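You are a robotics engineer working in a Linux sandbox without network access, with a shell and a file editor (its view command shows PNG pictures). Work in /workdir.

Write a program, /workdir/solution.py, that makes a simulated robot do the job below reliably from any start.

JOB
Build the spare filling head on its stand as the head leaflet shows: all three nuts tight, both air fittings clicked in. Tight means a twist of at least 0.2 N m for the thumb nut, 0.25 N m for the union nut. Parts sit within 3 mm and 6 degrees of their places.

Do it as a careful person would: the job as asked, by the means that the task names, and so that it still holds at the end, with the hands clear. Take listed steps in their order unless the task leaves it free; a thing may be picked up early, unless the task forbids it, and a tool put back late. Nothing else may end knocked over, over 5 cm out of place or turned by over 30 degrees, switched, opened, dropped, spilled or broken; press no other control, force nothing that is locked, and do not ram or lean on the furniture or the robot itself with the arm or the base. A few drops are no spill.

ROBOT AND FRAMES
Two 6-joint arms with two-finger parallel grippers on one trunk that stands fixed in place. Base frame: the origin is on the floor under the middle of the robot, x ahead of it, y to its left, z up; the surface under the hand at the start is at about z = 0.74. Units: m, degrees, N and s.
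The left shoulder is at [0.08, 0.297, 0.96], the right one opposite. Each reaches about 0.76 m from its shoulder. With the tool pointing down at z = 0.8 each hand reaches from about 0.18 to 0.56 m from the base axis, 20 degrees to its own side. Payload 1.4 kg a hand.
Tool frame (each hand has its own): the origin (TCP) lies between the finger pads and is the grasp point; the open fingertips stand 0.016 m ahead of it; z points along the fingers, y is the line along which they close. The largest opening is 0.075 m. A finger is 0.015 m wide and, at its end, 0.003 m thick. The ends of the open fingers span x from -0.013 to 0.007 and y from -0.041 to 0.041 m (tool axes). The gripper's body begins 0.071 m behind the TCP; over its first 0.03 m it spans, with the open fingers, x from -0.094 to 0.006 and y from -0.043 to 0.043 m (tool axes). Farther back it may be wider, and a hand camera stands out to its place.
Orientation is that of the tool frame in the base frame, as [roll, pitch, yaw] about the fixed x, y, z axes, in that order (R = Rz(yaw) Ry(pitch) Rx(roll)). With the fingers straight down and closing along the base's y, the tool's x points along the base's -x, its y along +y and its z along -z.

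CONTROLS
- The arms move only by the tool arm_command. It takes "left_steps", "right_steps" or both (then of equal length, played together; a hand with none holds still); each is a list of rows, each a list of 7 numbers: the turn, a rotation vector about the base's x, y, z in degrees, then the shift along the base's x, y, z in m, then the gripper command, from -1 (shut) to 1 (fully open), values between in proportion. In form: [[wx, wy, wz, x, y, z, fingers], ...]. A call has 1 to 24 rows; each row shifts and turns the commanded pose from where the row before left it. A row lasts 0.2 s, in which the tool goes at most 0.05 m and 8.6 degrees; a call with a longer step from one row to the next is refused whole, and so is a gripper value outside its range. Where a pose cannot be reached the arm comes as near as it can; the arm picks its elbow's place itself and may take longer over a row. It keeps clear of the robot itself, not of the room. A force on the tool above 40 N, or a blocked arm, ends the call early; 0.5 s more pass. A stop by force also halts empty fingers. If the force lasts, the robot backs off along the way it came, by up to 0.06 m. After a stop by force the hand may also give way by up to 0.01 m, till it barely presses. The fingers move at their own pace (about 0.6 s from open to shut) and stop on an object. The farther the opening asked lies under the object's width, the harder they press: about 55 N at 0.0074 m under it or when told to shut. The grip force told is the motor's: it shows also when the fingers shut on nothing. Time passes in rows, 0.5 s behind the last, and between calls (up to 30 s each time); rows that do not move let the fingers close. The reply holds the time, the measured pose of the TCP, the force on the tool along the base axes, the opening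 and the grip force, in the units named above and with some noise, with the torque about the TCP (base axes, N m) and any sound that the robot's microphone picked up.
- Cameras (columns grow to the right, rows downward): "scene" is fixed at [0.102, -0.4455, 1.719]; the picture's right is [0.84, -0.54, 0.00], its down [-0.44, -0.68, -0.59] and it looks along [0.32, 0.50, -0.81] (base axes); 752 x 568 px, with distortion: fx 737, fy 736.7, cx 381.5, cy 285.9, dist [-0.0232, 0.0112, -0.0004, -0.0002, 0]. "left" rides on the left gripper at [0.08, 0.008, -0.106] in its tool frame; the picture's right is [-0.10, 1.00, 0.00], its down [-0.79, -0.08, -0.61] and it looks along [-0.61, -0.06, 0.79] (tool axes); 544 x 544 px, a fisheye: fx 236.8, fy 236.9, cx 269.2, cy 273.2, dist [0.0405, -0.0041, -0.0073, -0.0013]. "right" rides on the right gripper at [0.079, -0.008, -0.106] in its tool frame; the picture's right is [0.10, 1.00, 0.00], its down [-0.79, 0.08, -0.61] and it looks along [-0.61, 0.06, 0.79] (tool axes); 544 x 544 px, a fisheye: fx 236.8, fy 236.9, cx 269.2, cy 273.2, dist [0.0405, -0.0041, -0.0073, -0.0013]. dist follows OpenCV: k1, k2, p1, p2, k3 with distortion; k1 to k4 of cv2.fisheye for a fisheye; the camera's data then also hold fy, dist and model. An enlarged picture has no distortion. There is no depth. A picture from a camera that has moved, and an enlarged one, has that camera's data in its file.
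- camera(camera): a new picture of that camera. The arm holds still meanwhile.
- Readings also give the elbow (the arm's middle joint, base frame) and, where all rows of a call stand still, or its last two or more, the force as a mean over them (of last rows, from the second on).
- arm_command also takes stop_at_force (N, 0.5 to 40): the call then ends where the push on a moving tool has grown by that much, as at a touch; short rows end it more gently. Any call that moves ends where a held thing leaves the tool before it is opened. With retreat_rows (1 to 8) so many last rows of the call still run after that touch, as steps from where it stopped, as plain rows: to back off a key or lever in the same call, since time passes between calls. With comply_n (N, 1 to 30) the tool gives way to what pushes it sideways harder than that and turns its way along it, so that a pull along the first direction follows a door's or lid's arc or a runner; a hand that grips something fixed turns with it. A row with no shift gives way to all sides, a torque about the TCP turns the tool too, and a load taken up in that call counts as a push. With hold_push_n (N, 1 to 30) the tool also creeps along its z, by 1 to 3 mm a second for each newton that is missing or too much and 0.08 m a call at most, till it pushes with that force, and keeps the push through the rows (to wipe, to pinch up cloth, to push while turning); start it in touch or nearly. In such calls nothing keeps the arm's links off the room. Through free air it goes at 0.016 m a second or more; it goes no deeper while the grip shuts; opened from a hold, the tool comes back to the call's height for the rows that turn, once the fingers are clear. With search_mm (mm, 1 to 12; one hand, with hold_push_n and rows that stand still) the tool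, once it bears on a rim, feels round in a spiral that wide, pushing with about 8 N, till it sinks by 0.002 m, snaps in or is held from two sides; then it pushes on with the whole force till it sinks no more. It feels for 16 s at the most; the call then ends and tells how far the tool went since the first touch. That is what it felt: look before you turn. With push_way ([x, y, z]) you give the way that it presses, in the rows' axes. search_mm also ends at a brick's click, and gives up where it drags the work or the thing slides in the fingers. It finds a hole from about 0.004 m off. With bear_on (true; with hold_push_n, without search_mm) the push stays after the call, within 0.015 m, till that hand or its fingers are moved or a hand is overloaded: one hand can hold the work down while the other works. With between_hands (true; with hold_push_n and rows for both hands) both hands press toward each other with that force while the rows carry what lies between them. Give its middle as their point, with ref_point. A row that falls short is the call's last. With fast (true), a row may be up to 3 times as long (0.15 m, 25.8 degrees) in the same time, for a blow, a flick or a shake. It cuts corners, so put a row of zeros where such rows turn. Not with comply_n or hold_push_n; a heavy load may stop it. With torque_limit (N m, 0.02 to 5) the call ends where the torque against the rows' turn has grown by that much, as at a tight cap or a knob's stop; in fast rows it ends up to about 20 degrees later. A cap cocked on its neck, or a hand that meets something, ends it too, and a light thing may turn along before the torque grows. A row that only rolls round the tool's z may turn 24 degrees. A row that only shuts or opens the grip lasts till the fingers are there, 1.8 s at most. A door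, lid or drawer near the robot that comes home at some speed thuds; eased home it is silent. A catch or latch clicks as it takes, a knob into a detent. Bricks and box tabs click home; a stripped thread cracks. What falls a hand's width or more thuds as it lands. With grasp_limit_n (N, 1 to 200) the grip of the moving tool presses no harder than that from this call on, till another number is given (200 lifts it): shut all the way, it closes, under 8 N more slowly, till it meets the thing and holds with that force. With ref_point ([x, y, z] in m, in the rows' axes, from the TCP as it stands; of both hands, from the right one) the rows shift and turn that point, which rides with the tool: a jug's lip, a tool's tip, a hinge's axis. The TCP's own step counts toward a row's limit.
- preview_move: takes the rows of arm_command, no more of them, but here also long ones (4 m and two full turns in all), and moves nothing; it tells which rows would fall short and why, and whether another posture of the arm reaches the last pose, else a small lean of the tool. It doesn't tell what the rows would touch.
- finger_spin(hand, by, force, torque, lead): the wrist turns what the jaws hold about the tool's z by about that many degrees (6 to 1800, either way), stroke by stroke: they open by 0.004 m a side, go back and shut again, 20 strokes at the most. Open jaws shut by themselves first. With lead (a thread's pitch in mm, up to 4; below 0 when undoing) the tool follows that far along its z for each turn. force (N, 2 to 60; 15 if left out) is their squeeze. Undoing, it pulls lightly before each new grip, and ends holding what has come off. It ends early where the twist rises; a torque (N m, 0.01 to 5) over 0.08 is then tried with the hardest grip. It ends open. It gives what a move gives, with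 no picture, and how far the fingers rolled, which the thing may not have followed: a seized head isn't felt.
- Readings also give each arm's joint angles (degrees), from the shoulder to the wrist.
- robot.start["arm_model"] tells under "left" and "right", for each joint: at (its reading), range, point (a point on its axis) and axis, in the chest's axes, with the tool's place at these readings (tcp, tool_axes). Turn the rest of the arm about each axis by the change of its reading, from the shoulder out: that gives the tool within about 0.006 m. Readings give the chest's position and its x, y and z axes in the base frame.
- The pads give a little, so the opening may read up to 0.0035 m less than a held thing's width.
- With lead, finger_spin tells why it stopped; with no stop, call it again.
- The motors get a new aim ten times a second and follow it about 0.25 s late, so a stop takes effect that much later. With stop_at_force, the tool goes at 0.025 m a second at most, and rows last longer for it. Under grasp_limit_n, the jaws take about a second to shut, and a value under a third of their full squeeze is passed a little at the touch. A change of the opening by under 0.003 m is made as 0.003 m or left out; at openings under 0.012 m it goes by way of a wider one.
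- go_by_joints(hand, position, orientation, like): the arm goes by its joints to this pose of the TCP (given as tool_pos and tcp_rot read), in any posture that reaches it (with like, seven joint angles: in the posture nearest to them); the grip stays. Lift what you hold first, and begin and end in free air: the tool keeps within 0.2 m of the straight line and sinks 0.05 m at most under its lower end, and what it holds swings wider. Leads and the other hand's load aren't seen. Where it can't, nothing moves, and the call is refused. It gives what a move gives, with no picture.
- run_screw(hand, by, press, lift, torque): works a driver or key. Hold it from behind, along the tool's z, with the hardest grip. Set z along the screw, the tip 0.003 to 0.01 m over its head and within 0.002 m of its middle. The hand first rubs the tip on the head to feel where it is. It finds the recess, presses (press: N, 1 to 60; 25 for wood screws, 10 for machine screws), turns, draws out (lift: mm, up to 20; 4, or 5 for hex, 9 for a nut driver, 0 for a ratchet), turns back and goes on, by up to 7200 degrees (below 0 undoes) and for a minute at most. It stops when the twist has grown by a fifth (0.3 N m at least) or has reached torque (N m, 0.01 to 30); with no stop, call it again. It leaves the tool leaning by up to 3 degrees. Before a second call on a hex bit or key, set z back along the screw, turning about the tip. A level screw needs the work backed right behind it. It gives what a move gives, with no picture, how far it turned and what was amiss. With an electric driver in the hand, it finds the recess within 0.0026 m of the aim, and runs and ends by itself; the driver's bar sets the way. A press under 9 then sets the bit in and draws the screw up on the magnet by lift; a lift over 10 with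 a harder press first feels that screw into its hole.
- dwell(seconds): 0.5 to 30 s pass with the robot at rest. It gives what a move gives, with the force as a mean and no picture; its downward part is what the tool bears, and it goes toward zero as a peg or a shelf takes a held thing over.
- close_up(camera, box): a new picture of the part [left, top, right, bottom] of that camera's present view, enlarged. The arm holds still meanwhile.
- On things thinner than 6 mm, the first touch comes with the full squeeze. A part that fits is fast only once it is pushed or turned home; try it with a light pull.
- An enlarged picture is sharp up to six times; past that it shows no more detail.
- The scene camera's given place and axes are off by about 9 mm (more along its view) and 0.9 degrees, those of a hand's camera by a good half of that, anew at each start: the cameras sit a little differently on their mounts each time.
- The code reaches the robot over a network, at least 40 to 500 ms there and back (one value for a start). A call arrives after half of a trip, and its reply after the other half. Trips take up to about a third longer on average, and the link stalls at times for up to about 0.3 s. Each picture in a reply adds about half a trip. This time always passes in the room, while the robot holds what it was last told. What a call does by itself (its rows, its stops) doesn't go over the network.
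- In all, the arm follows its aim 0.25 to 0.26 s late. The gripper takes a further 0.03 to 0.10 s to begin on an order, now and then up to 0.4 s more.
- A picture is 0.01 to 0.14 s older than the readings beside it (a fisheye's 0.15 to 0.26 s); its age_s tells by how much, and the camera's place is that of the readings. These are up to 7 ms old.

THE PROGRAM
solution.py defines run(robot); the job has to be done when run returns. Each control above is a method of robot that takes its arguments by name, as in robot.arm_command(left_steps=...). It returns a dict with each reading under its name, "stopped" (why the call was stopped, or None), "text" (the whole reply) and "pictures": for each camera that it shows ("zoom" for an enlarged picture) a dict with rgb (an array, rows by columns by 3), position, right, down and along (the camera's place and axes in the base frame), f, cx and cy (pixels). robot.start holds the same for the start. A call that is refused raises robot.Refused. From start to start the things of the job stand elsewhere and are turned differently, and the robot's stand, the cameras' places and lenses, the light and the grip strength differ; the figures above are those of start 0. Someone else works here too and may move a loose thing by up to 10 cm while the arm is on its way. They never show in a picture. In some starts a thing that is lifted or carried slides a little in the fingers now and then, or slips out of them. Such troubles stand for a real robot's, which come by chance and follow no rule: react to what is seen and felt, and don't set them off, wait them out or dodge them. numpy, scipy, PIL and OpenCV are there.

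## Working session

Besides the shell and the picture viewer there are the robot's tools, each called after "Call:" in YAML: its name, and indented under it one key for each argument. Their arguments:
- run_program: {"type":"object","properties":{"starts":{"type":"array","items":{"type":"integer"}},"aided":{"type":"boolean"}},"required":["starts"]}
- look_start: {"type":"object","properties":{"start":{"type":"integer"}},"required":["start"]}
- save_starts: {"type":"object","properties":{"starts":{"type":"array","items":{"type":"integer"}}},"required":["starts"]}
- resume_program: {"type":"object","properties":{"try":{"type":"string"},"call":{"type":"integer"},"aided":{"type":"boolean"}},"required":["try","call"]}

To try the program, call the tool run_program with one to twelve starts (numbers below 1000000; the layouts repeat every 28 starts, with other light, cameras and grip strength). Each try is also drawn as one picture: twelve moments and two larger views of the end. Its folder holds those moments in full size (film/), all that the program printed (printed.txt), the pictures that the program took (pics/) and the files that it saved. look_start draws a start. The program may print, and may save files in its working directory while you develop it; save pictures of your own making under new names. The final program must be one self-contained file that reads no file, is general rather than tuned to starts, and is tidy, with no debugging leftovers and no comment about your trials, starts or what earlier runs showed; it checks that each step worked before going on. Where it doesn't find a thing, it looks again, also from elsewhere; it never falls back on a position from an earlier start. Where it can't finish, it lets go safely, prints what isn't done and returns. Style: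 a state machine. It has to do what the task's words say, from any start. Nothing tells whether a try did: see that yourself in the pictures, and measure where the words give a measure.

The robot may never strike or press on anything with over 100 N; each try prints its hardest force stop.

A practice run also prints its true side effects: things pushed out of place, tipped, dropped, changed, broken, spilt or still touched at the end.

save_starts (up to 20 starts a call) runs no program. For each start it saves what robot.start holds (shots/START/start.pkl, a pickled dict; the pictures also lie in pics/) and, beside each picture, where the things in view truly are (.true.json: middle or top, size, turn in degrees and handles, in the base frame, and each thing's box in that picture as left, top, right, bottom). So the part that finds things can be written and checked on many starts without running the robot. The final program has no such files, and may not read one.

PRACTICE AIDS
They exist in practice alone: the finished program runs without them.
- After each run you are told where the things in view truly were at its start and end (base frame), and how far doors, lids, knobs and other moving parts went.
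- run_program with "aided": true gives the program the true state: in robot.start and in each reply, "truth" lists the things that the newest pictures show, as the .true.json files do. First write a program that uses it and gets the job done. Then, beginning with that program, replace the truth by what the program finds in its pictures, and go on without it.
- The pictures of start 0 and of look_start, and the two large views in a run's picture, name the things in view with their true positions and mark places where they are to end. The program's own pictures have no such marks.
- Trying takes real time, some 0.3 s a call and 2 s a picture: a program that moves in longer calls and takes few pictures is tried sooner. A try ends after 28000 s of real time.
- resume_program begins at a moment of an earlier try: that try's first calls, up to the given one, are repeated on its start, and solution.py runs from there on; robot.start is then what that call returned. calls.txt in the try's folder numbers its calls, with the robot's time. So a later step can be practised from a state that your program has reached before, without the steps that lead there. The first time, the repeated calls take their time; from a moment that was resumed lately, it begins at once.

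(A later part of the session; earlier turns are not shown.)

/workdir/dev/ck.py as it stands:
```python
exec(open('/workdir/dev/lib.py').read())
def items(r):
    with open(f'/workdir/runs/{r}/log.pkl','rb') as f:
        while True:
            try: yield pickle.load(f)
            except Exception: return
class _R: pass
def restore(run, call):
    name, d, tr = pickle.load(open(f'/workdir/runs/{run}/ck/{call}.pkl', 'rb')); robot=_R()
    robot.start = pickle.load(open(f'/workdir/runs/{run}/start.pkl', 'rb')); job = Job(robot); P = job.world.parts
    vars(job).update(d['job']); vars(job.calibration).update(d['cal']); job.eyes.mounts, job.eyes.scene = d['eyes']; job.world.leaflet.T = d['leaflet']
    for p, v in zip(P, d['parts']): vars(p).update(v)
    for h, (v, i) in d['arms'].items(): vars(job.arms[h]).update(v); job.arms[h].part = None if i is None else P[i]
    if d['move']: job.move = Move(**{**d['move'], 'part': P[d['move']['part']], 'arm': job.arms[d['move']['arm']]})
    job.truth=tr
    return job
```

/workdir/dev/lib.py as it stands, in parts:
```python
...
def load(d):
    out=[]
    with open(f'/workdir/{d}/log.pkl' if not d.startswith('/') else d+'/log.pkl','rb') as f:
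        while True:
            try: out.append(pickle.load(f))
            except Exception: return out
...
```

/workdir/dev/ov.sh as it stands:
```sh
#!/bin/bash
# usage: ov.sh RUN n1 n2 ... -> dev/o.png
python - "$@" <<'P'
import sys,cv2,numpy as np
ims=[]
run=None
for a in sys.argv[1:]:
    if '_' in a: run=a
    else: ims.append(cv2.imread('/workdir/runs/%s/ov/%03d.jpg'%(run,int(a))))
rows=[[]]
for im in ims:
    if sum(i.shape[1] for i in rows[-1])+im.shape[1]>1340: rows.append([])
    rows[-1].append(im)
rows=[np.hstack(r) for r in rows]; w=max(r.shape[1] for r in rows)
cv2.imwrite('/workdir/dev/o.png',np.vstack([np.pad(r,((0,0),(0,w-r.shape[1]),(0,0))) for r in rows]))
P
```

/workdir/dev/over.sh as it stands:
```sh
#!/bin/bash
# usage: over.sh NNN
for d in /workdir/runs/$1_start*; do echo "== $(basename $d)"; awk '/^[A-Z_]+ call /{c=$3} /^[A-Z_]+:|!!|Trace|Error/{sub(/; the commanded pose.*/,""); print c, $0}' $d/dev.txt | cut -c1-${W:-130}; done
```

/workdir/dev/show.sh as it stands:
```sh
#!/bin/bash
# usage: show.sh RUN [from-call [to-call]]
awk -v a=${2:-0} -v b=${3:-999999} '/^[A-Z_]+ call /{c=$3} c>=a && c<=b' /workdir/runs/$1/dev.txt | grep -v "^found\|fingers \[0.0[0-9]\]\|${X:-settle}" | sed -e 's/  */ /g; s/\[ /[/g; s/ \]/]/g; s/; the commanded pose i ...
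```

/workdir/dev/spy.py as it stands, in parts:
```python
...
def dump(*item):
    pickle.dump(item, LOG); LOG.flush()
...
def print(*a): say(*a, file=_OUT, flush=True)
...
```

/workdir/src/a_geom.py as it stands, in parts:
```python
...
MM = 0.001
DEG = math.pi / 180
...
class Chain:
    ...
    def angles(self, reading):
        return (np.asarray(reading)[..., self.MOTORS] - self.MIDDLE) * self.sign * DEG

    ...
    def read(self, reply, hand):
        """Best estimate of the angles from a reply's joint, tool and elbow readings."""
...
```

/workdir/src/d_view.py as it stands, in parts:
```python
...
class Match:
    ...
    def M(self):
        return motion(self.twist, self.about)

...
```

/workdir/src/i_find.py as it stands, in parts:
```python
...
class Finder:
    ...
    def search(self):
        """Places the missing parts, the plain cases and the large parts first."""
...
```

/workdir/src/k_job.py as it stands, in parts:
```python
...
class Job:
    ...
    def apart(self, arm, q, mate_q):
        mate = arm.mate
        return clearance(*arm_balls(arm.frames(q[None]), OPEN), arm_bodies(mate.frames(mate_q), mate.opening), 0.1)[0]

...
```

```bash
cd /workdir; dev/over.sh 028; cat runs/028_start3/printed.txt | tail -5; ls runs/028_start3
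```

```text
== 028_start10
1146    !! 1169 {'heard': 'snap'}
1182 GRASP: the fingers are 25 mm apart on the blue air fitting
1247 GRASP: the fingers are 25 mm apart on the blue air fitting
1327 GRASP: the fingers are 25 mm apart on the blue air fitting
1395 GRASP: the fingers are 25 mm apart on the blue air fitting
1461 GRASP: the fingers are 25 mm apart on the blue air fitting
1528 GRASP: the fingers are 25 mm apart on the blue air fitting
1595 GRASP: the fingers are 25 mm apart on the blue air fitting
1661 GRASP: the fingers are 25 mm apart on the blue air fitting
1728 GRASP: the fingers are 25 mm apart on the blue air fitting
1794 GRASP: the fingers are 25 mm apart on the blue air fitting
1860 GRASP: the fingers are 25 mm apart on the blue air fitting
1935 GRASP: the fingers are 25 mm apart on the blue air fitting
2003 GRASP: the fingers are 25 mm apart on the blue air fitting
2068 GRASP: the fingers are 25 mm apart on the blue air fitting
== 028_start12
659    !! 661 {'left hand out of reach, approached as far as the arm can': "row 9 (row 9: the arm would meet the robot's body; sho
659 REACH: the left arm fell short
1193    !! 1194 {'heard': 'snap'}
1229    !! 1230 {'heard': 'snap'}
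== 028_start15
1004 CHECK: the union nut is 4.1 mm and 0 degrees off
1025 CHECK: the union nut is 4.0 mm and 0 degrees off
1074 CHECK: the union nut is 8.5 mm and 5 degrees off
1096 CHECK: the union nut is 3.9 mm and 0 degrees off
1111 CARRY: no free way for the right arm
1112 CARRY: no free way for the right arm
1112 CARRY: no free way for the right arm
1112 CARRY: no free way for the right arm
1220 SEEK: the union nut is not on the bench
1222 CHECK: the union nut is 3.9 mm and 0 degrees off
== 028_start18
477 REACH: the thumb nut has been moved
800 CHECK: the valve stem is 7.5 mm and 1 degrees off
856 CHECK: the valve gasket is 6.6 mm and 14 degrees off
1204    !! 1205 {'heard': 'snap'}
1250    !! 1251 {'heard': 'snap'}
== 028_start19
965    !! 975 {'stopped': 'stopped in row 8 (right hand): the held thing left the tool
965 GRASP: the right arm stopped in row 8 (right hand): the held thing left the tool
1349    !! 1354 {'heard': 'snap'}
1388    !! 1389 {'heard': 'snap'}
== 028_start2
834 REACH: no free way for the right arm
891 REACH: no free way for the right arm
949 REACH: no free way for the right arm
1008 REACH: no free way for the right arm
1066 REACH: no free way for the right arm
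1124 REACH: no free way for the right arm
1182 REACH: no free way for the right arm
1240 REACH: no free way for the right arm
1297 REACH: no free way for the right arm
1355 REACH: no free way for the right arm
1413 REACH: no free way for the right arm
1471 REACH: no free way for the right arm
1529 REACH: no free way for the right arm
1587 REACH: no free way for the right arm
== 028_start3
1042    !! 1067 {'heard': 'snap'}
1154    !! 1155 {'heard': 'snap'}
== 028_start5
188    !! 190 {'left hand out of reach, approached as far as the arm can': "row 1 (row 1: the arm would meet the robot's body; sho
188 SET_DOWN: the left arm fell short
191    !! 192 {'left hand out of reach, approached as far as the arm can': "row 8 (row 8: the arm would meet the robot's body; sho
191 CARRY: the left arm fell short
221    !! 222 {'stopped': 'stopped in row 10 (right hand): the held thing left the tool
221 CARRY: the right arm stopped in row 10 (right hand): the held thing left the tool
277 CHOOSE: no way to take the drip dish
331 CHOOSE: no way to take the drip dish
384 CHOOSE: no way to take the drip dish
557    !! 565 {'stopped': 'stopped in row 8 (left hand): the held thing left the tool
557 GRASP: the left arm stopped in row 8 (left hand): the held thing left the tool
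1475 GRASP: the fingers are 0 mm apart on the black air fitting
1578    !! 1609 {'heard': 'snap'}
1702    !! 1703 {'heard': 'snap'}
done 17 troubles 0 cpu 162 MB 399
calls.txt
ck
dev.txt
film
film.png
log.pkl
ov
pics
printed.txt
solution.py
start.pkl
```

View /workdir/runs/028_start3/film.png

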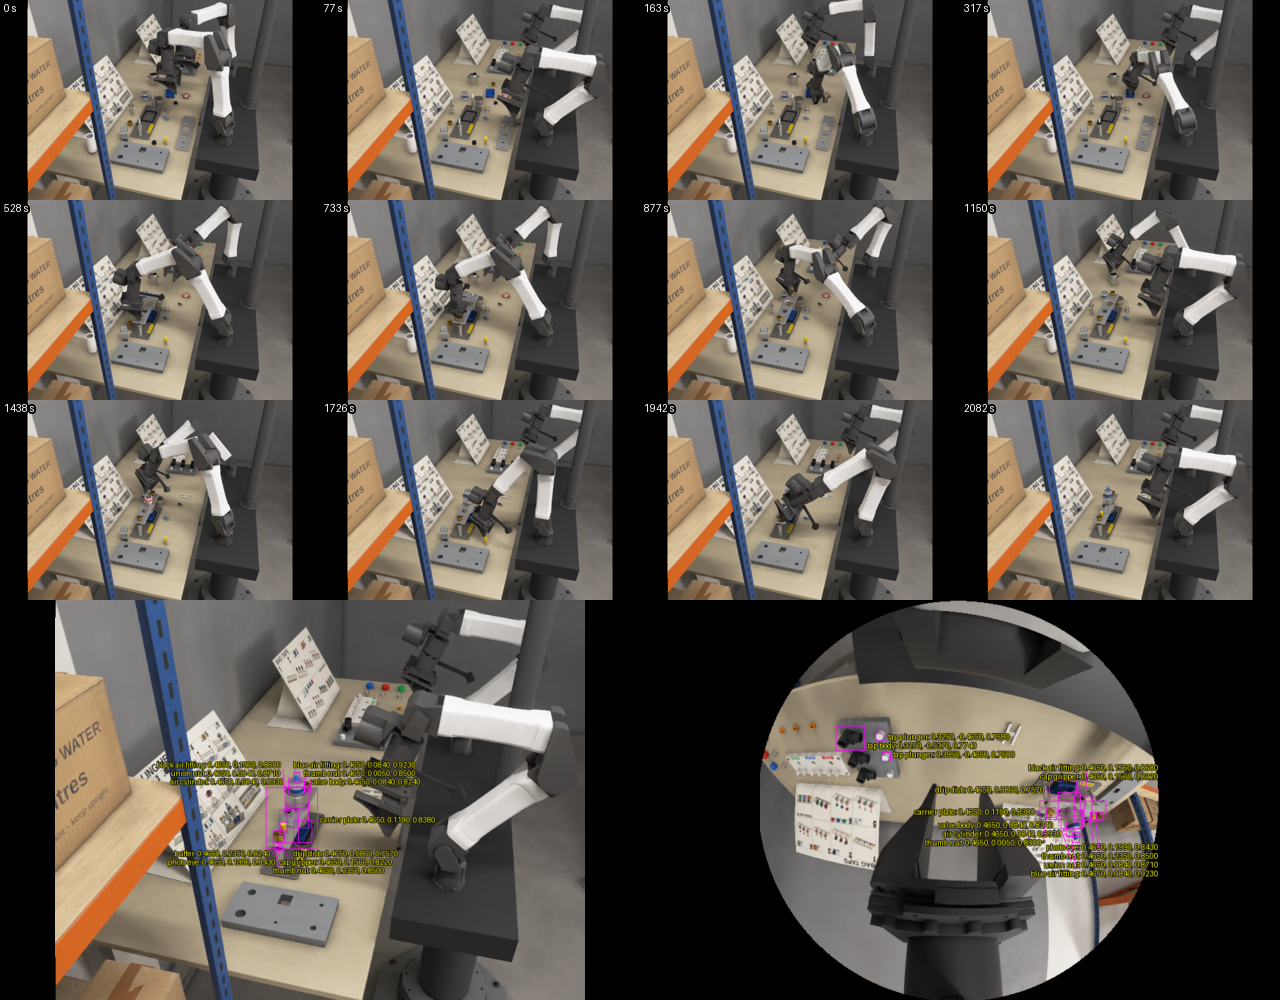

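```bash
cd /workdir && cat dev/s.sh; dev/s.sh 028_start15 930 1115 | cut -c1-230 | head -120
```

```text
#!/bin/bash
/workdir/dev/show.sh "$@" | grep -v "^ reg\|^ found\|^CHOOSE call\|^RELEASE call\|^CHECK call\|^CARRY call\|^GRASP call\| stroke \|fingers \[0. [0-9][0-9]\.[0-9]\]" | sed -E 's/ [lrs][^ ]* 0\.[0-9]+ [0-9.]+(\|[lrs][^ ]* 0\.[0-9]+ [0-9.]+)*//; s/ F \[[^]]*, ([-0-9.]+)\]/ F \1/'
 checked #84 air cylinder/1296 off [-0.8 0.8 -0.4] [0.3 0.3 -0.] err [0.1 -1.2 0.5] tilt 0 foot 129
REACH call 939 t 1453.8 union nut right final cost 0.1 tilt 30
 eye_on #85 True/438 [0.9 -3.9 2.3] [-0.0 -0.3 -0.1] err [0.1 2.5 -2.2] tilt 0 foot 0
 eye_on #86 True/437 [-0.0 0.2 -0.1] [0.0 -0.1 0.] err [0.1 2.2 -2.1] tilt 0 foot 0
 fingers [0 200] 58.7 53.6
INSERT call 951 t 1475.8
 measure #87 sup 0.5 0.75/850 moved [0.3 0.8 -2.1] off [0.2 1.7 73.8] [0.3 0.9 0.] err [0.3 0.3 -1.3] tilt 0 foot 186
 measure #88 sup 0.5 0.70/914 moved [-2.2 1.3 0.2] off [-2.4 1.8 38.7] [0.9 -0.3 -0.] err [0.5 -0.6 -0.2] tilt 0 foot 152
 measure #89 sup 0.5 0.69/812 moved [0.9 0.2 0.3] off [0.1 0.1 38.3] [-0.4 1.1 0.] err [0.5 -0.4 0.2] tilt 2 foot 150
 measure #90 sup 0.5 0.70/919 moved [-0.4 -0.3 -0.1] off [-0.6 0.1 38.6] [-0.1 0.5 0.] err [0.4 -1.2 -0.2] tilt 1 foot 151
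 press [1] [0.] F -1.5 off [0.2 -1.0 28.8] [-1.0 0.0 -0.] err [-0.4 -0.3 0.7] tilt 2 foot 142
 press [2] [0.] F 1.2 off [-0.8 -1.0 5.1] [0.3 -0.2 0.] err [1.8 0.1 -0.7] tilt 0 foot 118
 checked #91 union nut/932 off [-0.2 -0.6 4.4] [-0.1 0.5 0.] err [1. -0.5 0.] tilt 0 foot 118
SCREW call 985 t 1506.2
CHECK: the union nut is 4.1 mm and 0 degrees off
 checked #92 union nut/816 off [0.5 -0. 4.0] [0.1 -0.3 0.] err [0.5 -0. -0.6] tilt 0 foot 117
REACH call 1007 t 1551.4 union nut right final cost 0.1 tilt 30
 eye_on #93 True/316 [2.5 -1.1 2.3] [0.5 1.0 -0.0] err [-2. 1.1 -2.9] tilt 0 foot 117
 eye_on #94 True/312 [-1.0 -0.2 -0.7] [0.0 0.0 0.] err [-1. 1.4 -2.1] tilt 0 foot 117
 fingers [0 200] 58.5 52.9
INSERT call 1017 t 1569.1
 measure #95 sup 0.5 0.69/740 moved [-0.8 1.6 -1.6] off [0.3 -0.2 4.1] [0.1 0.4 0.] err [0.4 0.3 -0.6] tilt 0 foot 117
CHECK: the union nut is 4.0 mm and 0 degrees off
 checked #96 union nut/835 off [0.1 -0.3 4.0] [0.1 0.1 0.] err [0.7 0.3 -0.5] tilt 0 foot 117
REACH call 1028 t 1579.4 union nut right final cost 0.1 tilt 30
 eye_on #97 True/318 [1.2 -1.6 2.3] [0.5 0.4 -0.0] err [-0.5 1.9 -2.9] tilt 0 foot 117
 eye_on #98 True/316 [-0.3 -0.0 -0.7] [0.2 0.3 0.] err [-0.2 2. -2.1] tilt 0 foot 117
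 fingers [0 200] 58.5 53.1
INSERT call 1041 t 1598.5
 measure #99 sup 0.4 0.58/852 moved [-0.7 2.4 -3.9] off [2.1 -3.1 58.2] [-0.3 -0.3 -0.] err [0.9 -0. 0.2] tilt 0 foot 172
 measure #100 sup 0.4 0.65/880 moved [-0.2 -0.5 -0.2] off [0.0 -0.4 29.4] [-1.1 0.2 -0.] err [0.8 0. 0.1] tilt 0 foot 143
 measure #101 sup 0.5 0.68/811 moved [-0.4 0.7 -0.0] off [0.1 -1.5 28.6] [0.3 0.2 -0.] err [0.7 -0.5 -0.1] tilt 1 foot 141
 measure #102 sup 0.4 0.61/793 moved [-1.1 1. -0.4] off [0.9 -2.3 11.7] [3.3 1.3 -0.] err [0.6 0.2 -0.2] tilt 4 foot 123
 measure #103 sup 0.4 0.64/773 moved [0.3 1.2 -0.2] off [1.1 -0.5 12.4] [0.9 0.4 0.] err [-0.4 -0.2 0.1] tilt 1 foot 125
 measure #104 sup 0.4 0.65/790 moved [-0.6 1.3 -0.3] off [2.6 -2.7 12.8] [4.4 2.2 0.] err [-0.4 -0. -0.3] tilt 5 foot 123
 measure #105 sup 0.4 0.63/804 moved [-1.8 1.6 0.7] off [2.4 -3.0 12.8] [4.8 2.5 0.] err [-0.3 -0.6 -0.3] tilt 6 foot 123
 press [2] [0.] F 6.6 off [1.7 -1.0 5.6] [4.1 2.8 -0.] err [0.3 -1.8 1.9] tilt 6 foot 118
 press [5] [0.6] F 8.9 off [-0.1 -3.5 4.0] [4.0 2.6 0.] err [2.3 0.7 3.5] tilt 6 foot 118
CHECK: the union nut is 8.5 mm and 5 degrees off
 checked #106 union nut/920 off [2.0 -2.3 7.8] [3.7 2.5 -0.] err [0.1 0.3 -0.3] tilt 5 foot 118
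REACH call 1077 t 1639.1 union nut right final cost 0.1 tilt 30
 eye_on #107 True/326 [1.3 -2.2 1.8] [0.7 1.2 0.5] err [-1.2 2.5 -2.2] tilt 5 foot 118
 eye_on #108 True/324 [0.0 -0.1 -0.4] [0.6 0.3 -0.0] err [-1.3 2.7 -1.8] tilt 5 foot 118
 fingers [0 200] 58.5 52.8
INSERT call 1088 t 1654.9
 measure #109 sup 0.5 0.72/712 moved [-1.6 2.5 -1.7] off [1.4 -2.1 7.5] [3.4 3.6 -0.] err [0.4 0.1 -0.] tilt 5 foot 118
 press [2] [0.] F -0.2 off [-0.0 -0.8 3.0] [-0.3 -0.1 -0.] err [1. 0.7 0.4] tilt 0 foot 117
CHECK: the union nut is 3.9 mm and 0 degrees off
 checked #110 union nut/855 off [0.0 -0.4 3.9] [0.0 0.1 -0.] err [0.8 0.4 -0.4] tilt 0 foot 117
REACH call 1099 t 1664.7 union nut right final cost 0.1 tilt 30
 eye_on #111 True/319 [2.5 -1.7 1.9] [0.5 0.4 -0.0] err [-1.8 2.2 -2.4] tilt 0 foot 117
 eye_on #112 True/314 [-1.3 -0.1 -0.4] [0.2 0.2 -0.] err [-0.4 2.4 -1.9] tilt 0 foot 117
 fingers [0 200] 58.5 53.1
CARRY: no free way for the right arm
RECOVER call 1112 t 1683.8
CARRY: no free way for the right arm
RECOVER call 1112 t 1683.8
CARRY: no free way for the right arm
RECOVER call 1112 t 1683.8
CARRY: no free way for the right arm
RECOVER call 1112 t 1683.8
SURVEY call 1115 t 1694.6
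```

```bash
cd /workdir && grep -n "found" runs/028_start10/dev.txt | cut -c1-600 | head -4; dev/s.sh 028_start10 1175 1260 | cut -c1-230 | head -40
```

```text
4:  found 9 plate 83 [-36, -188, 8] | liner 83 [-153, 29, 51] | dish 97 [442, -44, 9] | gripper 73 [-264, 223, 40] | cylinder 72 [300, 46, 24] | gasket 95 [290, -159, 10] | nut 88 [241, 57, 10] | nut 79 [382, -226, 10] | buffer 97 [-82, -73, 6] | buffer 87 [-361, -178, 6] | body 57 [220, -43, 39] | stem 61 [-6, 60, 49] | nut 64 [181, -189, 17] | eye 61 [-118, 100, 23] | spring 56 [361, -106, 13] | fitting 50 [-223, 84, 8][-0.77, 0.64, -0.02] | fitting 52 [-34, -77, 7][0.72, 0.69, -0.02] MISSING []
563:  found 9 fitting 44 [-226, 83, 8][-0.79, 0.61, -0.02] MISSING []
579:  found 9 fitting 47 [-228, 84, 8][-0.77, 0.63, -0.02] MISSING []
593:  found 9 fitting 46 [-231, 83, 8][-0.75, 0.66, -0.02] MISSING []
 checked #107 black air fitting/444 off [-0. -0.4 0.5] [-0.0 -0.4 -0.] err [0.6 0.3 -0.9] tilt 0 foot 113
REACH call 1178 t 1984.5 blue air fitting left stage [106. -120. 8.] cost 7.9 tilt 19
 eye_on #108 True/132 [-0.2 0.5 -2.0] [0.2 0.2 1.0] err [1.2 -0.9 2.] tilt 91 foot 0
 eye_on blind
 fingers [0 200] 24.8 52.1
GRASP: the fingers are 25 mm apart on the blue air fitting
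RECOVER call 1185 t 1998.0
SURVEY call 1189 t 2011.0
REACH call 1243 t 2063.8 blue air fitting left stage [106. -120. 8.] cost 9.5T tilt 19
 eye_on #109 True/124 [-0.5 0.1 -1.0] [0.2 0.3 -3.4] err [1. 0. 1.1] tilt 91 foot -2
 eye_on blind
 fingers [0 200] 24.8 51.5
GRASP: the fingers are 25 mm apart on the blue air fitting
```

```bash
cd /workdir && awk '/^SCREW call 985/,/^REACH call 1007/' runs/028_start15/dev.txt | cut -c1-150; for s in 3 5 10 12 18 19; do echo "== $s"; awk '/^SCREW call/{n++} n==3' runs/028_start$s/dev.txt | awk '/^CHECK/{exit} /stroke/' | awk '{printf "%s(%s y%s f%s) ", $3,$4,$10,$12}'; echo; done; dev/ov.sh 028_start10 108 109
```

```text
SCREW call 985 t 1506.2 cpu 144
   stroke r 0.43 10/10 M 0.43  tilt 0 yaw -131 foot 118
   fingers [ 0.   17.53] 58.7 16.4
   stroke r 0.71 10/10 M 0.71  tilt 0 yaw 132 foot 118
   fingers [0.07] 74.7 0.1
   fingers [ 0.   27.79] 58.7 26.4
   stroke r 0.78 5/5 M 0.78  tilt 0 yaw 84 foot 117
   fingers [0.07] 74.5 0.0
   fingers [ 0.   27.79] 58.7 26.0
   stroke r 0.80 5/5 M 0.8  tilt 0 yaw 36 foot 117
   fingers [0.07] 74.5 0.0
CHECK call 1004 t 1551.4 cpu 144
CHECK: the union nut is 4.1 mm and 0 degrees off
  checked #92 union nut sup 0.51 0.67/816 off [ 0.51 -0.    4.08] [ 0.18 -0.36  0.  ] true-est [ 0.5 -0.  -0.6] tilt 0 yaw 36 foot 117
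CHOOSE call 1007 t 1551.4 cpu 145
REACH call 1007 t 1551.4 cpu 145 union nut right final cost 0.1 tilt 30
== 3
0.01(16/16 y-95 f118) 0.09(16/16 y106 f117) 0.09(16/16 y-53 f117) 0.10(16/16 y147 f116) 0.12(16/16 y-13 f115) 0.12(16/16 y-172 f115) 0.10(16/16 y28 f114) 0.48(16/16 y-105 f114) 0.37(5/5 y-108 f114) 0.36(5/5 y-108 f114) 
== 5
0.07(13/13 y-46 f118) 0.09(13/13 y-176 f117) 0.13(13/13 y54 f117) 0.08(13/13 y-75 f116) 0.06(13/13 y155 f116) 0.08(13/13 y25 f115) 0.10(13/13 y-105 f115) 0.13(13/13 y127 f114) 0.12(13/13 y-3 f114) 0.36(13/13 y-56 f113) 0.58(5/5 y-60 f113) 0.55(5/5 y-60 f113) 
== 10
0.10(9/9 y162 f118) 0.12(9/9 y73 f118) 0.11(9/9 y-17 f117) 0.07(9/9 y-107 f117) 0.11(9/9 y163 f117) 0.11(9/9 y74 f116) 0.11(9/9 y-16 f116) 0.09(9/9 y-106 f115) 0.10(9/9 y164 f115) 0.11(9/9 y74 f115) 0.11(9/9 y-16 f114) 0.13(9/9 y-106 f114) 0.20(9/9 y164 f114) 0.44(9/9 y150 f114) 0.66(5/5 y147 f114) 0.66(5/5 y146 f114) 
== 12
0.07(17/17 y-93 f118) 0.11(17/17 y98 f117) 0.15(17/17 y-70 f117) 0.12(17/17 y121 f116) 0.11(17/17 y-48 f115) 0.10(17/17 y143 f114) 0.09(17/17 y-27 f114) 0.26(17/17 y-103 f114) 0.42(5/5 y-104 f114) 0.48(5/5 y-108 f114) 
== 18
0.03(15/15 y-129 f118) 0.08(15/15 y81 f117) 0.13(15/15 y-68 f117) 0.08(15/15 y142 f116) 0.11(15/15 y-7 f116) 0.11(15/15 y-157 f115) 0.14(15/15 y53 f114) 0.06(15/15 y-96 f114) 0.30(15/15 y-139 f114) 0.74(5/5 y-142 f114) 0.67(5/5 y-143 f114) 
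== 19
0.04(8/8 y-100 f118) 0.09(8/8 y-180 f118) 0.13(8/8 y101 f117) 0.12(8/8 y22 f117) 0.11(8/8 y-57 f117) 0.10(8/8 y-136 f116) 0.11(8/8 y145 f116) 0.12(8/8 y66 f116) 0.15(8/8 y-14 f115) 0.13(8/8 y-93 f115) 0.12(8/8 y-172 f115) 0.15(8/8 y109 f114) 0.13(8/8 y30 f114) 0.11(8/8 y-49 f114) 0.50(8/8 y-112 f114) 0.04(5/5 y-115 f114) 0.45(8/8 y-115 f114) 0.68(5/5 y-116 f114) 0.68(5/5 y-117 f114) 
```

View /workdir/dev/o.png

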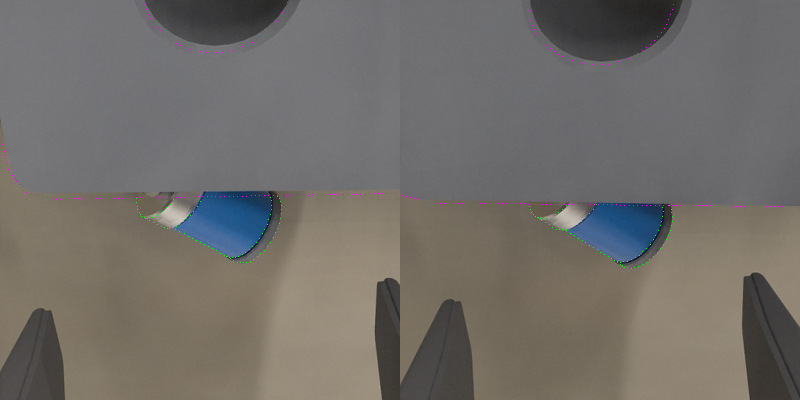

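```bash
cd /workdir && cat > dev/t.py <<'EOF'
exec(open('/workdir/dev/ck.py').read())
import re
out={}
for run in sorted(glob.glob('/workdir/runs/028_*')):
    run=os.path.basename(run); rows=[]
    sends=[i for i in items(run) if i[0]=='send' and i[1]=='stroke']
    lines=[]; n=0
    for l in open(f'/workdir/runs/{run}/dev.txt'):
        if l.startswith('SCREW call'): n+=1
        if l.startswith('   stroke'): lines.append((n,l))
    for s,(n,l) in zip(sends,lines):
        h=s[2]; r=s[7]; m=re.search(r'yaw (-?\d+)',l); k=int(re.search(r'/(\d+)',l).group(1))
        rows.append((n,k,int(m.group(1)) if m else np.nan,h,s[3],s[5],s[6],r))
    out[run]=rows
pickle.dump(out,open('/workdir/dev/strokes.pkl','wb'))
EOF
python dev/t.py; cat > dev/t2.py <<'EOF'
exec(open('/workdir/dev/ck.py').read())
out=pickle.load(open('/workdir/dev/strokes.pkl','rb'))
for run,rows in out.items():
    for n in sorted({r[0] for r in rows}):
        R=[r for r in rows if r[0]==n]; A=[]
        for j,(n,k,yaw,h,q0,aims,q,r) in enumerate(R):
            z=Rotation.from_euler('xyz',r[h+'_tcp_rot'],degrees=True).as_matrix()[:,2]; M=np.array(r[h+'_moment'])
            turned=(R[j-1][2]-yaw+20)%360-20 if j else 0
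            A.append((turned/(10*k),M[2],M@z/z[2],(aims[-1]-q)[5]*10,np.degrees(np.arccos(-z[2]))))
        A=np.array(A); free=A[1:][A[1:,0]>0.9]; tight=A[1:][A[1:,0]<0.3]
        f=lambda c:'idle %.2f free %.2f..%.2f tight %s'%(A[0,c],free[:,c].min(),free[:,c].max(),tight[:,c].round(2))
        print(run[9:],n,h[0],R[0][1],'tilt %.0f'%A[0,4],'| Mz',f(1),'| t6',f(2))
EOF
python dev/t2.py
```

```text
10 1 l 16 tilt 10 | Mz idle 0.04 free 0.02..0.12 tight [0.5  0.48] | t6 idle 0.03 free -0.03..0.09 tight [0.47 0.44]
10 2 r 13 tilt 19 | Mz idle 0.05 free 0.03..0.12 tight [0.53 0.51] | t6 idle 0.01 free 0.06..0.17 tight [0.46 0.46]
10 3 r 9 tilt 29 | Mz idle 0.10 free 0.07..0.20 tight [0.44 0.66 0.66] | t6 idle 0.05 free -0.03..0.14 tight [0.27 0.47 0.45]
12 1 l 17 tilt 12 | Mz idle 0.05 free 0.02..0.09 tight [0.42 0.43] | t6 idle 0.03 free -0.01..0.10 tight [0.39 0.39]
12 2 l 15 tilt 22 | Mz idle 0.06 free 0.04..0.10 tight [0.46 0.41] | t6 idle 0.02 free -0.09..0.13 tight [0.33 0.31]
12 3 l 17 tilt 12 | Mz idle 0.07 free 0.09..0.15 tight [0.42 0.48] | t6 idle 0.06 free 0.04..0.09 tight [0.38 0.42]
15 1 l 16 tilt 11 | Mz idle 0.07 free 0.02..0.12 tight [0.47 0.44] | t6 idle 0.06 free -0.03..0.07 tight [0.41 0.39]
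15 2 r 16 tilt 11 | Mz idle 0.07 free 0.07..0.12 tight [0.48 0.54] | t6 idle 0.06 free 0.05..0.14 tight [0.45 0.52]
15 3 r 10 tilt 32 | Mz idle 0.43 free 0.71..0.80 tight [] | t6 idle 0.30 free 0.32..0.38 tight []
18 1 l 17 tilt 10 | Mz idle 0.07 free 0.03..0.10 tight [0.43 0.43] | t6 idle 0.06 free -0.00..0.06 tight [0.39 0.39]
18 2 r 17 tilt 12 | Mz idle 0.06 free 0.04..0.12 tight [0.39 0.39] | t6 idle 0.05 free 0.06..0.13 tight [0.39 0.39]
18 3 l 15 tilt 10 | Mz idle 0.03 free 0.06..0.14 tight [0.3  0.74 0.67] | t6 idle 0.02 free 0.03..0.19 tight [0.28 0.73 0.65]
19 1 l 14 tilt 21 | Mz idle 0.06 free 0.06..0.12 tight [0.53 0.45] | t6 idle 0.04 free 0.01..0.16 tight [0.44 0.36]
19 2 r 9 tilt 30 | Mz idle 0.07 free 0.06..0.31 tight [0.53 0.52] | t6 idle 0.05 free 0.07..0.29 tight [0.35 0.42]
19 3 l 8 tilt 36 | Mz idle 0.04 free 0.09..0.15 tight [0.04 0.45 0.68 0.68] | t6 idle 0.00 free 0.06..0.28 tight [-0.07  0.33  0.67  0.54]
2 1 l 16 tilt 22 | Mz idle 0.05 free 0.07..0.10 tight [0.61 0.6 ] | t6 idle 0.04 free 0.05..0.26 tight [0.56 0.54]
2 2 r 14 tilt 21 | Mz idle 0.04 free 0.04..0.10 tight [0.55 0.51] | t6 idle 0.01 free 0.08..0.25 tight [0.49 0.44]
3 1 l 16 tilt 13 | Mz idle 0.06 free 0.07..0.13 tight [0.47 0.51] | t6 idle 0.05 free 0.07..0.14 tight [0.45 0.49]
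3 2 l 17 tilt 12 | Mz idle 0.10 free 0.03..0.15 tight [0.27 0.49 0.48] | t6 idle 0.09 free -0.02..0.11 tight [0.23 0.46 0.45]
3 3 l 16 tilt 13 | Mz idle 0.01 free 0.09..0.12 tight [0.37 0.36] | t6 idle -0.01 free 0.03..0.05 tight [0.34 0.33]
5 1 l 17 tilt 10 | Mz idle 0.04 free 0.05..0.14 tight [0.46 0.44] | t6 idle 0.02 free -0.01..0.14 tight [0.41 0.38]
5 2 l 10 tilt 31 | Mz idle 0.05 free 0.06..0.12 tight [0.41 0.43] | t6 idle -0.03 free -0.00..0.13 tight [0.28 0.32]
5 3 l 13 tilt 21 | Mz idle 0.07 free 0.06..0.13 tight [0.58 0.55] | t6 idle 0.02 free 0.01..0.16 tight [0.47 0.42]
```

```bash
cd /workdir && cat > dev/t2.py <<'EOF'
exec(open('/workdir/dev/ck.py').read())
out=pickle.load(open('/workdir/dev/strokes.pkl','rb'))
job=restore('028_start15',985)
print('low',job.arms['right'].chain.low/DEG,'high',job.arms['right'].chain.high/DEG)
for n,k,yaw,h,q0,aims,q,r in out['028_start15']:
    if n==3: print(q0/DEG,'->',q/DEG,'aim-q',(aims[-1]-q)/DEG,'F',r[h+'_wrist_force'],'M',r[h+'_moment'],'mate',r['left_joint angles'],r['left_wrist_force'])
EOF
python dev/t2.py; cat src/c_robot.py; sed -n 120,200p src/a_geom.py
```

```text
low [-148.  -88.  -88.  -88.  -88. -118.] high [173. 118.  85.  88.  88. 118.]
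[ 28.3   52.06 -39.03  57.    22.82 -50.9 ] -> [ 37.43  53.41 -42.49  61.31 -26.96  48.7 ] aim-q [ 0.65  1.22 -0.68 -0.14 -0.08  3.11] F [-5.8, -9.5, -0.7] M [0.24, 0.04, 0.43] mate [33.7, 0.4, 0.0, 130.3, 0.8, 88.9, 3.2] [0.0, 1.0, -0.5]
[ 28.29  51.52 -39.4   57.03  22.8  -50.11] -> [ 37.25  53.15 -42.07  59.82 -25.08  48.29] aim-q [ 0.83  2.92 -0.17  2.36 -0.92  3.54] F [-5.5, -9.5, 1.8] M [0.5, -0.23, 0.71] mate [33.6, 0.4, 0.0, 130.3, 0.9, 89.0, 3.2] [-1.2, 2.5, 1.2]
[ 33.    42.01 -20.59  37.    -2.4   -0.19] -> [ 37.38  53.27 -41.82  59.61 -25.33  48.52] aim-q [ 0.7   2.79 -0.32  2.47 -0.67  3.32] F [-5.8, -8.0, 2.3] M [0.68, -0.36, 0.78] mate [33.5, 0.3, 0.0, 130.3, 0.9, 89.1, 3.2] [0.0, 3.3, 2.1]
[ 32.99  42.22 -20.83  37.1   -2.31  -0.13] -> [ 37.3   53.44 -42.02  59.77 -25.22  48.89] aim-q [ 0.78  2.62 -0.06  2.26 -0.78  2.94] F [-7.1, -8.7, 0.6] M [0.64, -0.59, 0.8] mate [33.4, 0.3, 0.0, 130.3, 0.9, 89.3, 3.2] [-0.8, 4.8, 2.9]


# --------------------------------------------------------------------------
# The robot's own shape (tool axes, mm)
# --------------------------------------------------------------------------

def finger_section(z):
    """At height z: the finger's far edge in x, and its thickness."""
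    heights = [-72, -58, -44, -30, -11, 12, 16]
    return np.interp(z, heights, [-95, -95, -63, -48, -30, -9.5, -5.5]), np.interp(z, heights, [30, 30, 21, 15.5, 7.6, 3.5, 3])


def finger_shape(side):
    def rim(z):
        far, thick = finger_section(z)
        return box((far - 1.2, 7.5), (-0.3 * side, (thick + 1) * side), (z + 1.2 * (z > 15),))
    return Shape(*[Hull(sum(map(rim, heights), []), DARK) for heights in ((16, -11), (-11, -44), (-44, -58, -72))])


def finger_balls():
    """Points on a finger, each with the distance that it should keep."""
    points = []
    for z in (16, 11, 5, -2, -11, -21, -32, -45, -58):
        far, thick = finger_section(z)
        for x in np.linspace(far, 6, 2 + int((6 - far) / (11 - z / 5))):
            points += [(x, y, z, 2.5 - z / 30) for y in np.linspace(0, thick, 2 + int(thick / 16))]
    return np.array(points) * MM


def balls(radius, a, b=None):
    """Rows of a centre and a radius that fill the way from a to b."""
    count = 1 if b is None else 2 + int(norm(np.subtract(a, b)) / radius)
    return np.hstack([np.linspace(a, a if b is None else b, count), np.full((count, 1), radius)]) * MM


FINGERS = {side: finger_shape(side) for side in (1, -1)}
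FINGER_LINES = ([(6, 0.2, 15.7), (6, 2.2, 15.7)], [(5.5, 3.15, 14), (5.5, 7.55, -11), (5.5, 22.8, -48)],
                [(5, 0.1, 16), (-4, 0.1, 16)], [(-9.2, 0.1, 12), (-18.2, 0.1, 1.4), (-47.5, 2.2, -30)])
FINGER_EDGES = {side: Shape(Wire(*[np.array(line) * (1, side, 1) for line in FINGER_LINES])) for side in (1, -1)}
FINGER_BALLS = finger_balls()
PAD = np.array([0, 0, 11.5]) * MM
PALM = Shape(Hull(box((-97, 8), (-47, 47), (-70, -98)), DARK), rod(32, -200, -98, DARK, (-44, 0)))
CAMERA = Shape(Hull(box((-16, 76), (-14, 14), (-116, -132)), DARK), Hull(box((70, 108), (-24, 24), (-102, -140)), DARK))
UPPER_ARM = Shape(Hull(box((-42, 42), (-48, 48), (-45, 305)), LIGHT))
FOREARM = Shape(Hull(box((-35, 35), (-42, 42), (-35, 35)) + box((20, 80), (-42, 42), (25, 95)), DARK),
                Hull(box((60, 282), (-42, 42), (25, 95)), LIGHT))
WRIST = Shape(Hull(box((0, 108), (-40, 40), (-36, 104)), DARK))
HAND_BALLS = np.vstack([balls(14, (x, -34, -84), (x, 34, -84)) for x in (-84, -64, -44, -24, -4)]
                       + [balls(31, (-44, 0, -110), (-44, 0, -185)), balls(18, (-82, 0, -105)),
                          balls(10, (0, 0, -125), (70, 0, -123)), balls(17, (89, -9, -121), (89, 9, -121))])
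TRUNK = Shape(Hull(box((-60, 160), (-460, 460), (835, 890)), DARK), *[rod(48, 890, 1000, DARK, (65, y)) for y in (-298, 298)])
LINK_BALLS = [balls(48, (0, 0, 200), (0, 0, 264)), balls(42, (40, 0, 55), (245, 0, 60)), balls(38, (74, 0, 0), (74, 0, 72))]


def arm_bodies(frames, opening, with_camera=True):
    """The bodies of an arm with these link frames, as they hide things in pictures."""
    T = frames[-1]
    fingers = [Body(shape, T @ pose(EY * side * opening / 2)) for side, shape in FINGERS.items()]
    links = [Body(shape, frame) for shape, frame in zip((UPPER_ARM, FOREARM, WRIST, PALM), frames)]
    return fingers + links + [Body(CAMERA, T)] * with_camera


def both_fingers(opening):
    one = FINGER_BALLS + [0, opening / 2, 0, 0]
    return np.vstack([one, one * [1, -1, 1, 1]])


def arm_balls(frames, opening, load=()):
    """Centres and radii of balls that hold an arm and its margins, for stacks of link frames."""
    hand = np.vstack([both_fingers(opening), HAND_BALLS + [0, 0, 0, 4 * MM], *load])
    groups = [link + [0, 0, 0, 10 * MM] for link in LINK_BALLS] + [hand]
    return (np.concatenate([apply_each(frame, group[:, :3]) for frame, group in zip(frames, groups)], 1),
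            np.concatenate([group[:, 3] for group in groups]))

class Chain:
    """Closed-form kinematics of one arm.

    The angles are swivel, shoulder, elbow, wrist pitch, wrist yaw and roll,
    in radians; all are zero with the upper arm upright and the tool ahead.
    """
    SHOULDER, UPPER, FORE = 0.020, 0.264, (0.245, 0.060)
    WRIST, HAND, OFF_AXIS = 0.074, 0.1663, 0.044
    TOOL = pose((HAND, 0, -OFF_AXIS), [[0, 0, 1], [0, 1, 0], [-1, 0, 0]])
    MOTORS = [0, 1, 3, 4, 5, 6]
    MIDDLE = np.array([0, 0, 90, 0, 90, 0])

    def __init__(self, start, hand):
        model = start["arm_model"][hand]
        side = -1 if hand == "left" else 1
        self.sign = np.array([side, 1, 1, 1, -side, side])
        self.foot = np.array([*model["point"][0][:2], round(start["chest position"][2], 2)])
        ends = self.angles(np.array(model["range"]).T)
        self.low, self.high = ends.min(0), ends.max(0)

    def angles(self, reading):
        return (np.asarray(reading)[..., self.MOTORS] - self.MIDDLE) * self.sign * DEG

    def frames(self, q):
        """Poses of the upper arm, the forearm, the wrist and the tool, for one posture or a stack."""
        upper = hinge(2, q[..., 0], self.foot) @ hinge(1, q[..., 1], EX * self.SHOULDER)
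        fore = upper @ hinge(1, q[..., 2], EZ * self.UPPER)
        wrist = fore @ hinge(1, q[..., 3], (self.FORE[0], 0, self.FORE[1]))
        return upper, fore, wrist, wrist @ hinge(2, q[..., 4], EX * self.WRIST) @ hinge(0, q[..., 5]) @ self.TOOL

    def tool(self, q):
        return self.frames(q)[-1]

    def links(self, q):
        """Tool pose, a point on each joint's axis, and the axes."""
        upper, fore, wrist, T = self.frames(q)
        middle = apply(wrist, EX * self.WRIST)
        points = np.array([self.foot, upper[:3, 3], fore[:3, 3], wrist[:3, 3], middle, middle])
        return T, points, np.array([EZ, upper[:3, 1], upper[:3, 1], upper[:3, 1], wrist[:3, 2], T[:3, 2]])

    def jacobian(self, q):
        T, points, axes = self.links(q)
        return np.vstack([np.cross(axes, T[:3, 3] - points).T, axes.T])

    def room(self, q):
        """The angle left to the joints' ends and to a straight elbow."""
        bend = q[..., 2] + math.atan2(*self.FORE)
        return np.minimum(np.minimum(q - self.low, self.high - q).min(-1), bend - 15 * DEG)

    def solve(self, T):
        """Angles for one pose or a stack of poses; out of reach the elbow is all but straight."""
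        T = np.asarray(T)
        x, y, z, p = (T[..., :3, i] for i in range(4))
        w = p - z * self.HAND - x * self.OFF_AXIS - self.foot
        swivel = np.arctan2(w[..., 1], w[..., 0])
        c, s = np.cos(swivel), np.sin(swivel)
        yaw = np.arcsin(np.clip(c * z[..., 1] - s * z[..., 0], -1, 1))
        slope = np.arctan2(-z[..., 2], c * z[..., 0] + s * z[..., 1])
        up = np.stack([c * np.sin(slope), s * np.sin(slope), np.cos(slope)], -1)
        roll = np.arctan2((y * up).sum(-1), -(x * up).sum(-1))
        out = np.hypot(w[..., 0], w[..., 1]) - self.SHOULDER - self.WRIST * np.cos(slope)
        rise = w[..., 2] + self.WRIST * np.sin(slope)
        fore = math.hypot(*self.FORE)
        cosine = (out ** 2 + rise ** 2 - self.UPPER ** 2 - fore ** 2) / (2 * self.UPPER * fore)
        bend = np.arccos(np.clip(cosine, -1, math.cos(16 * DEG)))
        shoulder = np.arctan2(out, rise) - np.arctan2(fore * np.sin(bend), self.UPPER + fore * np.cos(bend))
        elbow = bend - math.atan2(*self.FORE)
        return np.stack([swivel, shoulder, elbow, slope - shoulder - elbow, yaw, roll], -1)

    def read(self, reply, hand):
        """Best estimate of the angles from a reply's joint, tool and elbow readings."""
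        q = self.angles(reply[hand + "_joint angles"])
        R = Rotation.from_euler("xyz", reply[hand + "_tcp_rot"], degrees=True).as_matrix()
        T, points, axes = self.links(q)
        elbow = np.cross(axes, points[2] - points).T * [1, 1, 0, 0, 0, 0]
        A = np.vstack([self.jacobian(q), elbow, np.eye(6)])
        b = np.concatenate([*gap(T, pose(reply[hand + "_tool_pos"], R)),
                            reply[hand + "_elbow"] - points[2], np.zeros(6)])
        weight = 1 / np.repeat([0.1 * MM, 0.05 * DEG, 0.3 * MM, 0.04 * DEG], [3, 3, 3, 6])
        return q + np.linalg.lstsq(A * weight[:, None], b * weight, rcond=None)[0]
```

```bash
cd /workdir && cat > dev/t2.py <<'EOF'
exec(open('/workdir/dev/ck.py').read())
import sys
# least modelled distance between the arms, per run
for run in sorted(glob.glob('/workdir/runs/028_*')):
    run=os.path.basename(run); job=restore(run,max(int(f[:-4]) for f in os.listdir(f'/workdir/runs/{run}/ck')))
    L,R=job.arms['left'],job.arms['right']; low=[]
    for i in items(run):
        if i[0]=='send':
            r=i[7]; ql,qr=L.chain.angles(r['left_joint angles']),R.chain.angles(r['right_joint angles'])
            d=min(job.apart(L,ql,qr),job.apart(R,qr,ql))
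            if d<15*MM: low.append('%s %s t%.0f %.0f'%(i[1],i[2][0],r['t'],d/MM))
            odd=[v for k,v in r.items() if 'out of reach' in k]
            if odd:
                print('  ',i[1],i[2],odd[0][:230]); n=int(odd[0].split()[1]); a=job.arms[i[2]]
                print('    aim',i[5][min(n,len(i[5]))-1]/DEG,'q',i[6]/DEG,'mate',(qr if i[2]=='left' else ql)/DEG,'apart',d/MM, job.apart(a,i[5][min(n,len(i[5]))-1],qr if i[2]=='left' else ql)/MM,'tool',r[i[2]+'_tool_pos'])
    print(run,low)
EOF
python dev/t2.py
```

```text
028_start10 ['stroke r t1520 -10', 'stroke r t1531 -10', 'relax r t1532 -10', 'fingers r t1533 -10', 'stroke r t1543 -10', 'relax r t1544 -10', 'fingers r t1545 -10', 'stroke r t1555 -11', 'relax r t1556 -12', 'fingers r t1557 -12', 'stroke r t1567 -10', 'relax r t1568 -10', 'fingers r t1569 -10', 'stroke r t1580 -10', 'relax r t1580 -11', 'fingers r t1582 -10', 'stroke r t1592 -10', 'relax r t1593 -10', 'fingers r t1594 -10', 'stroke r t1604 -10', 'relax r t1605 -10', 'fingers r t1606 -10', 'stroke r t1616 -11', 'relax r t1617 -9', 'fingers r t1618 -10', 'stroke r t1628 -11', 'relax r t1629 -11', 'fingers r t1630 -11', 'stroke r t1641 -11', 'relax r t1642 -11', 'fingers r t1643 -11', 'stroke r t1653 -10', 'relax r t1654 -10', 'fingers r t1655 -10', 'stroke r t1665 -9', 'relax r t1666 -9', 'fingers r t1667 -9', 'stroke r t1677 -7', 'relax r t1678 -7', 'fingers r t1679 -7', 'stroke r t1686 -4', 'relax r t1687 -4', 'fingers r t1688 -3', 'stroke r t1696 -6', 'relax r t1697 -6', 'fingers r t1698 -6', 'glide r t1700 -4']
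028_start12 ['glide r t380 8', 'glide r t390 10', 'glide r t1312 -0', 'glide r t1316 12', 'nudge r t1318 12', 'nudge r t1319 12', 'nudge r t1320 14', 'nudge r t1321 14', 'fingers r t1323 14', 'relax r t1324 14', 'glide r t1326 6']
028_start15 ['stroke r t1518 -17', 'stroke r t1529 -16', 'relax r t1530 -15', 'fingers r t1530 -14', 'stroke r t1538 -18', 'relax r t1538 -17', 'fingers r t1539 -17', 'stroke r t1547 -18', 'relax r t1548 -16', 'fingers r t1548 -17', 'glide r t1551 -13']
028_start18 []
028_start19 ['press l t223 9', 'relax l t224 9', 'relax l t224 9', 'fingers l t225 9']
028_start2 []
028_start3 []
028_start5 []
```

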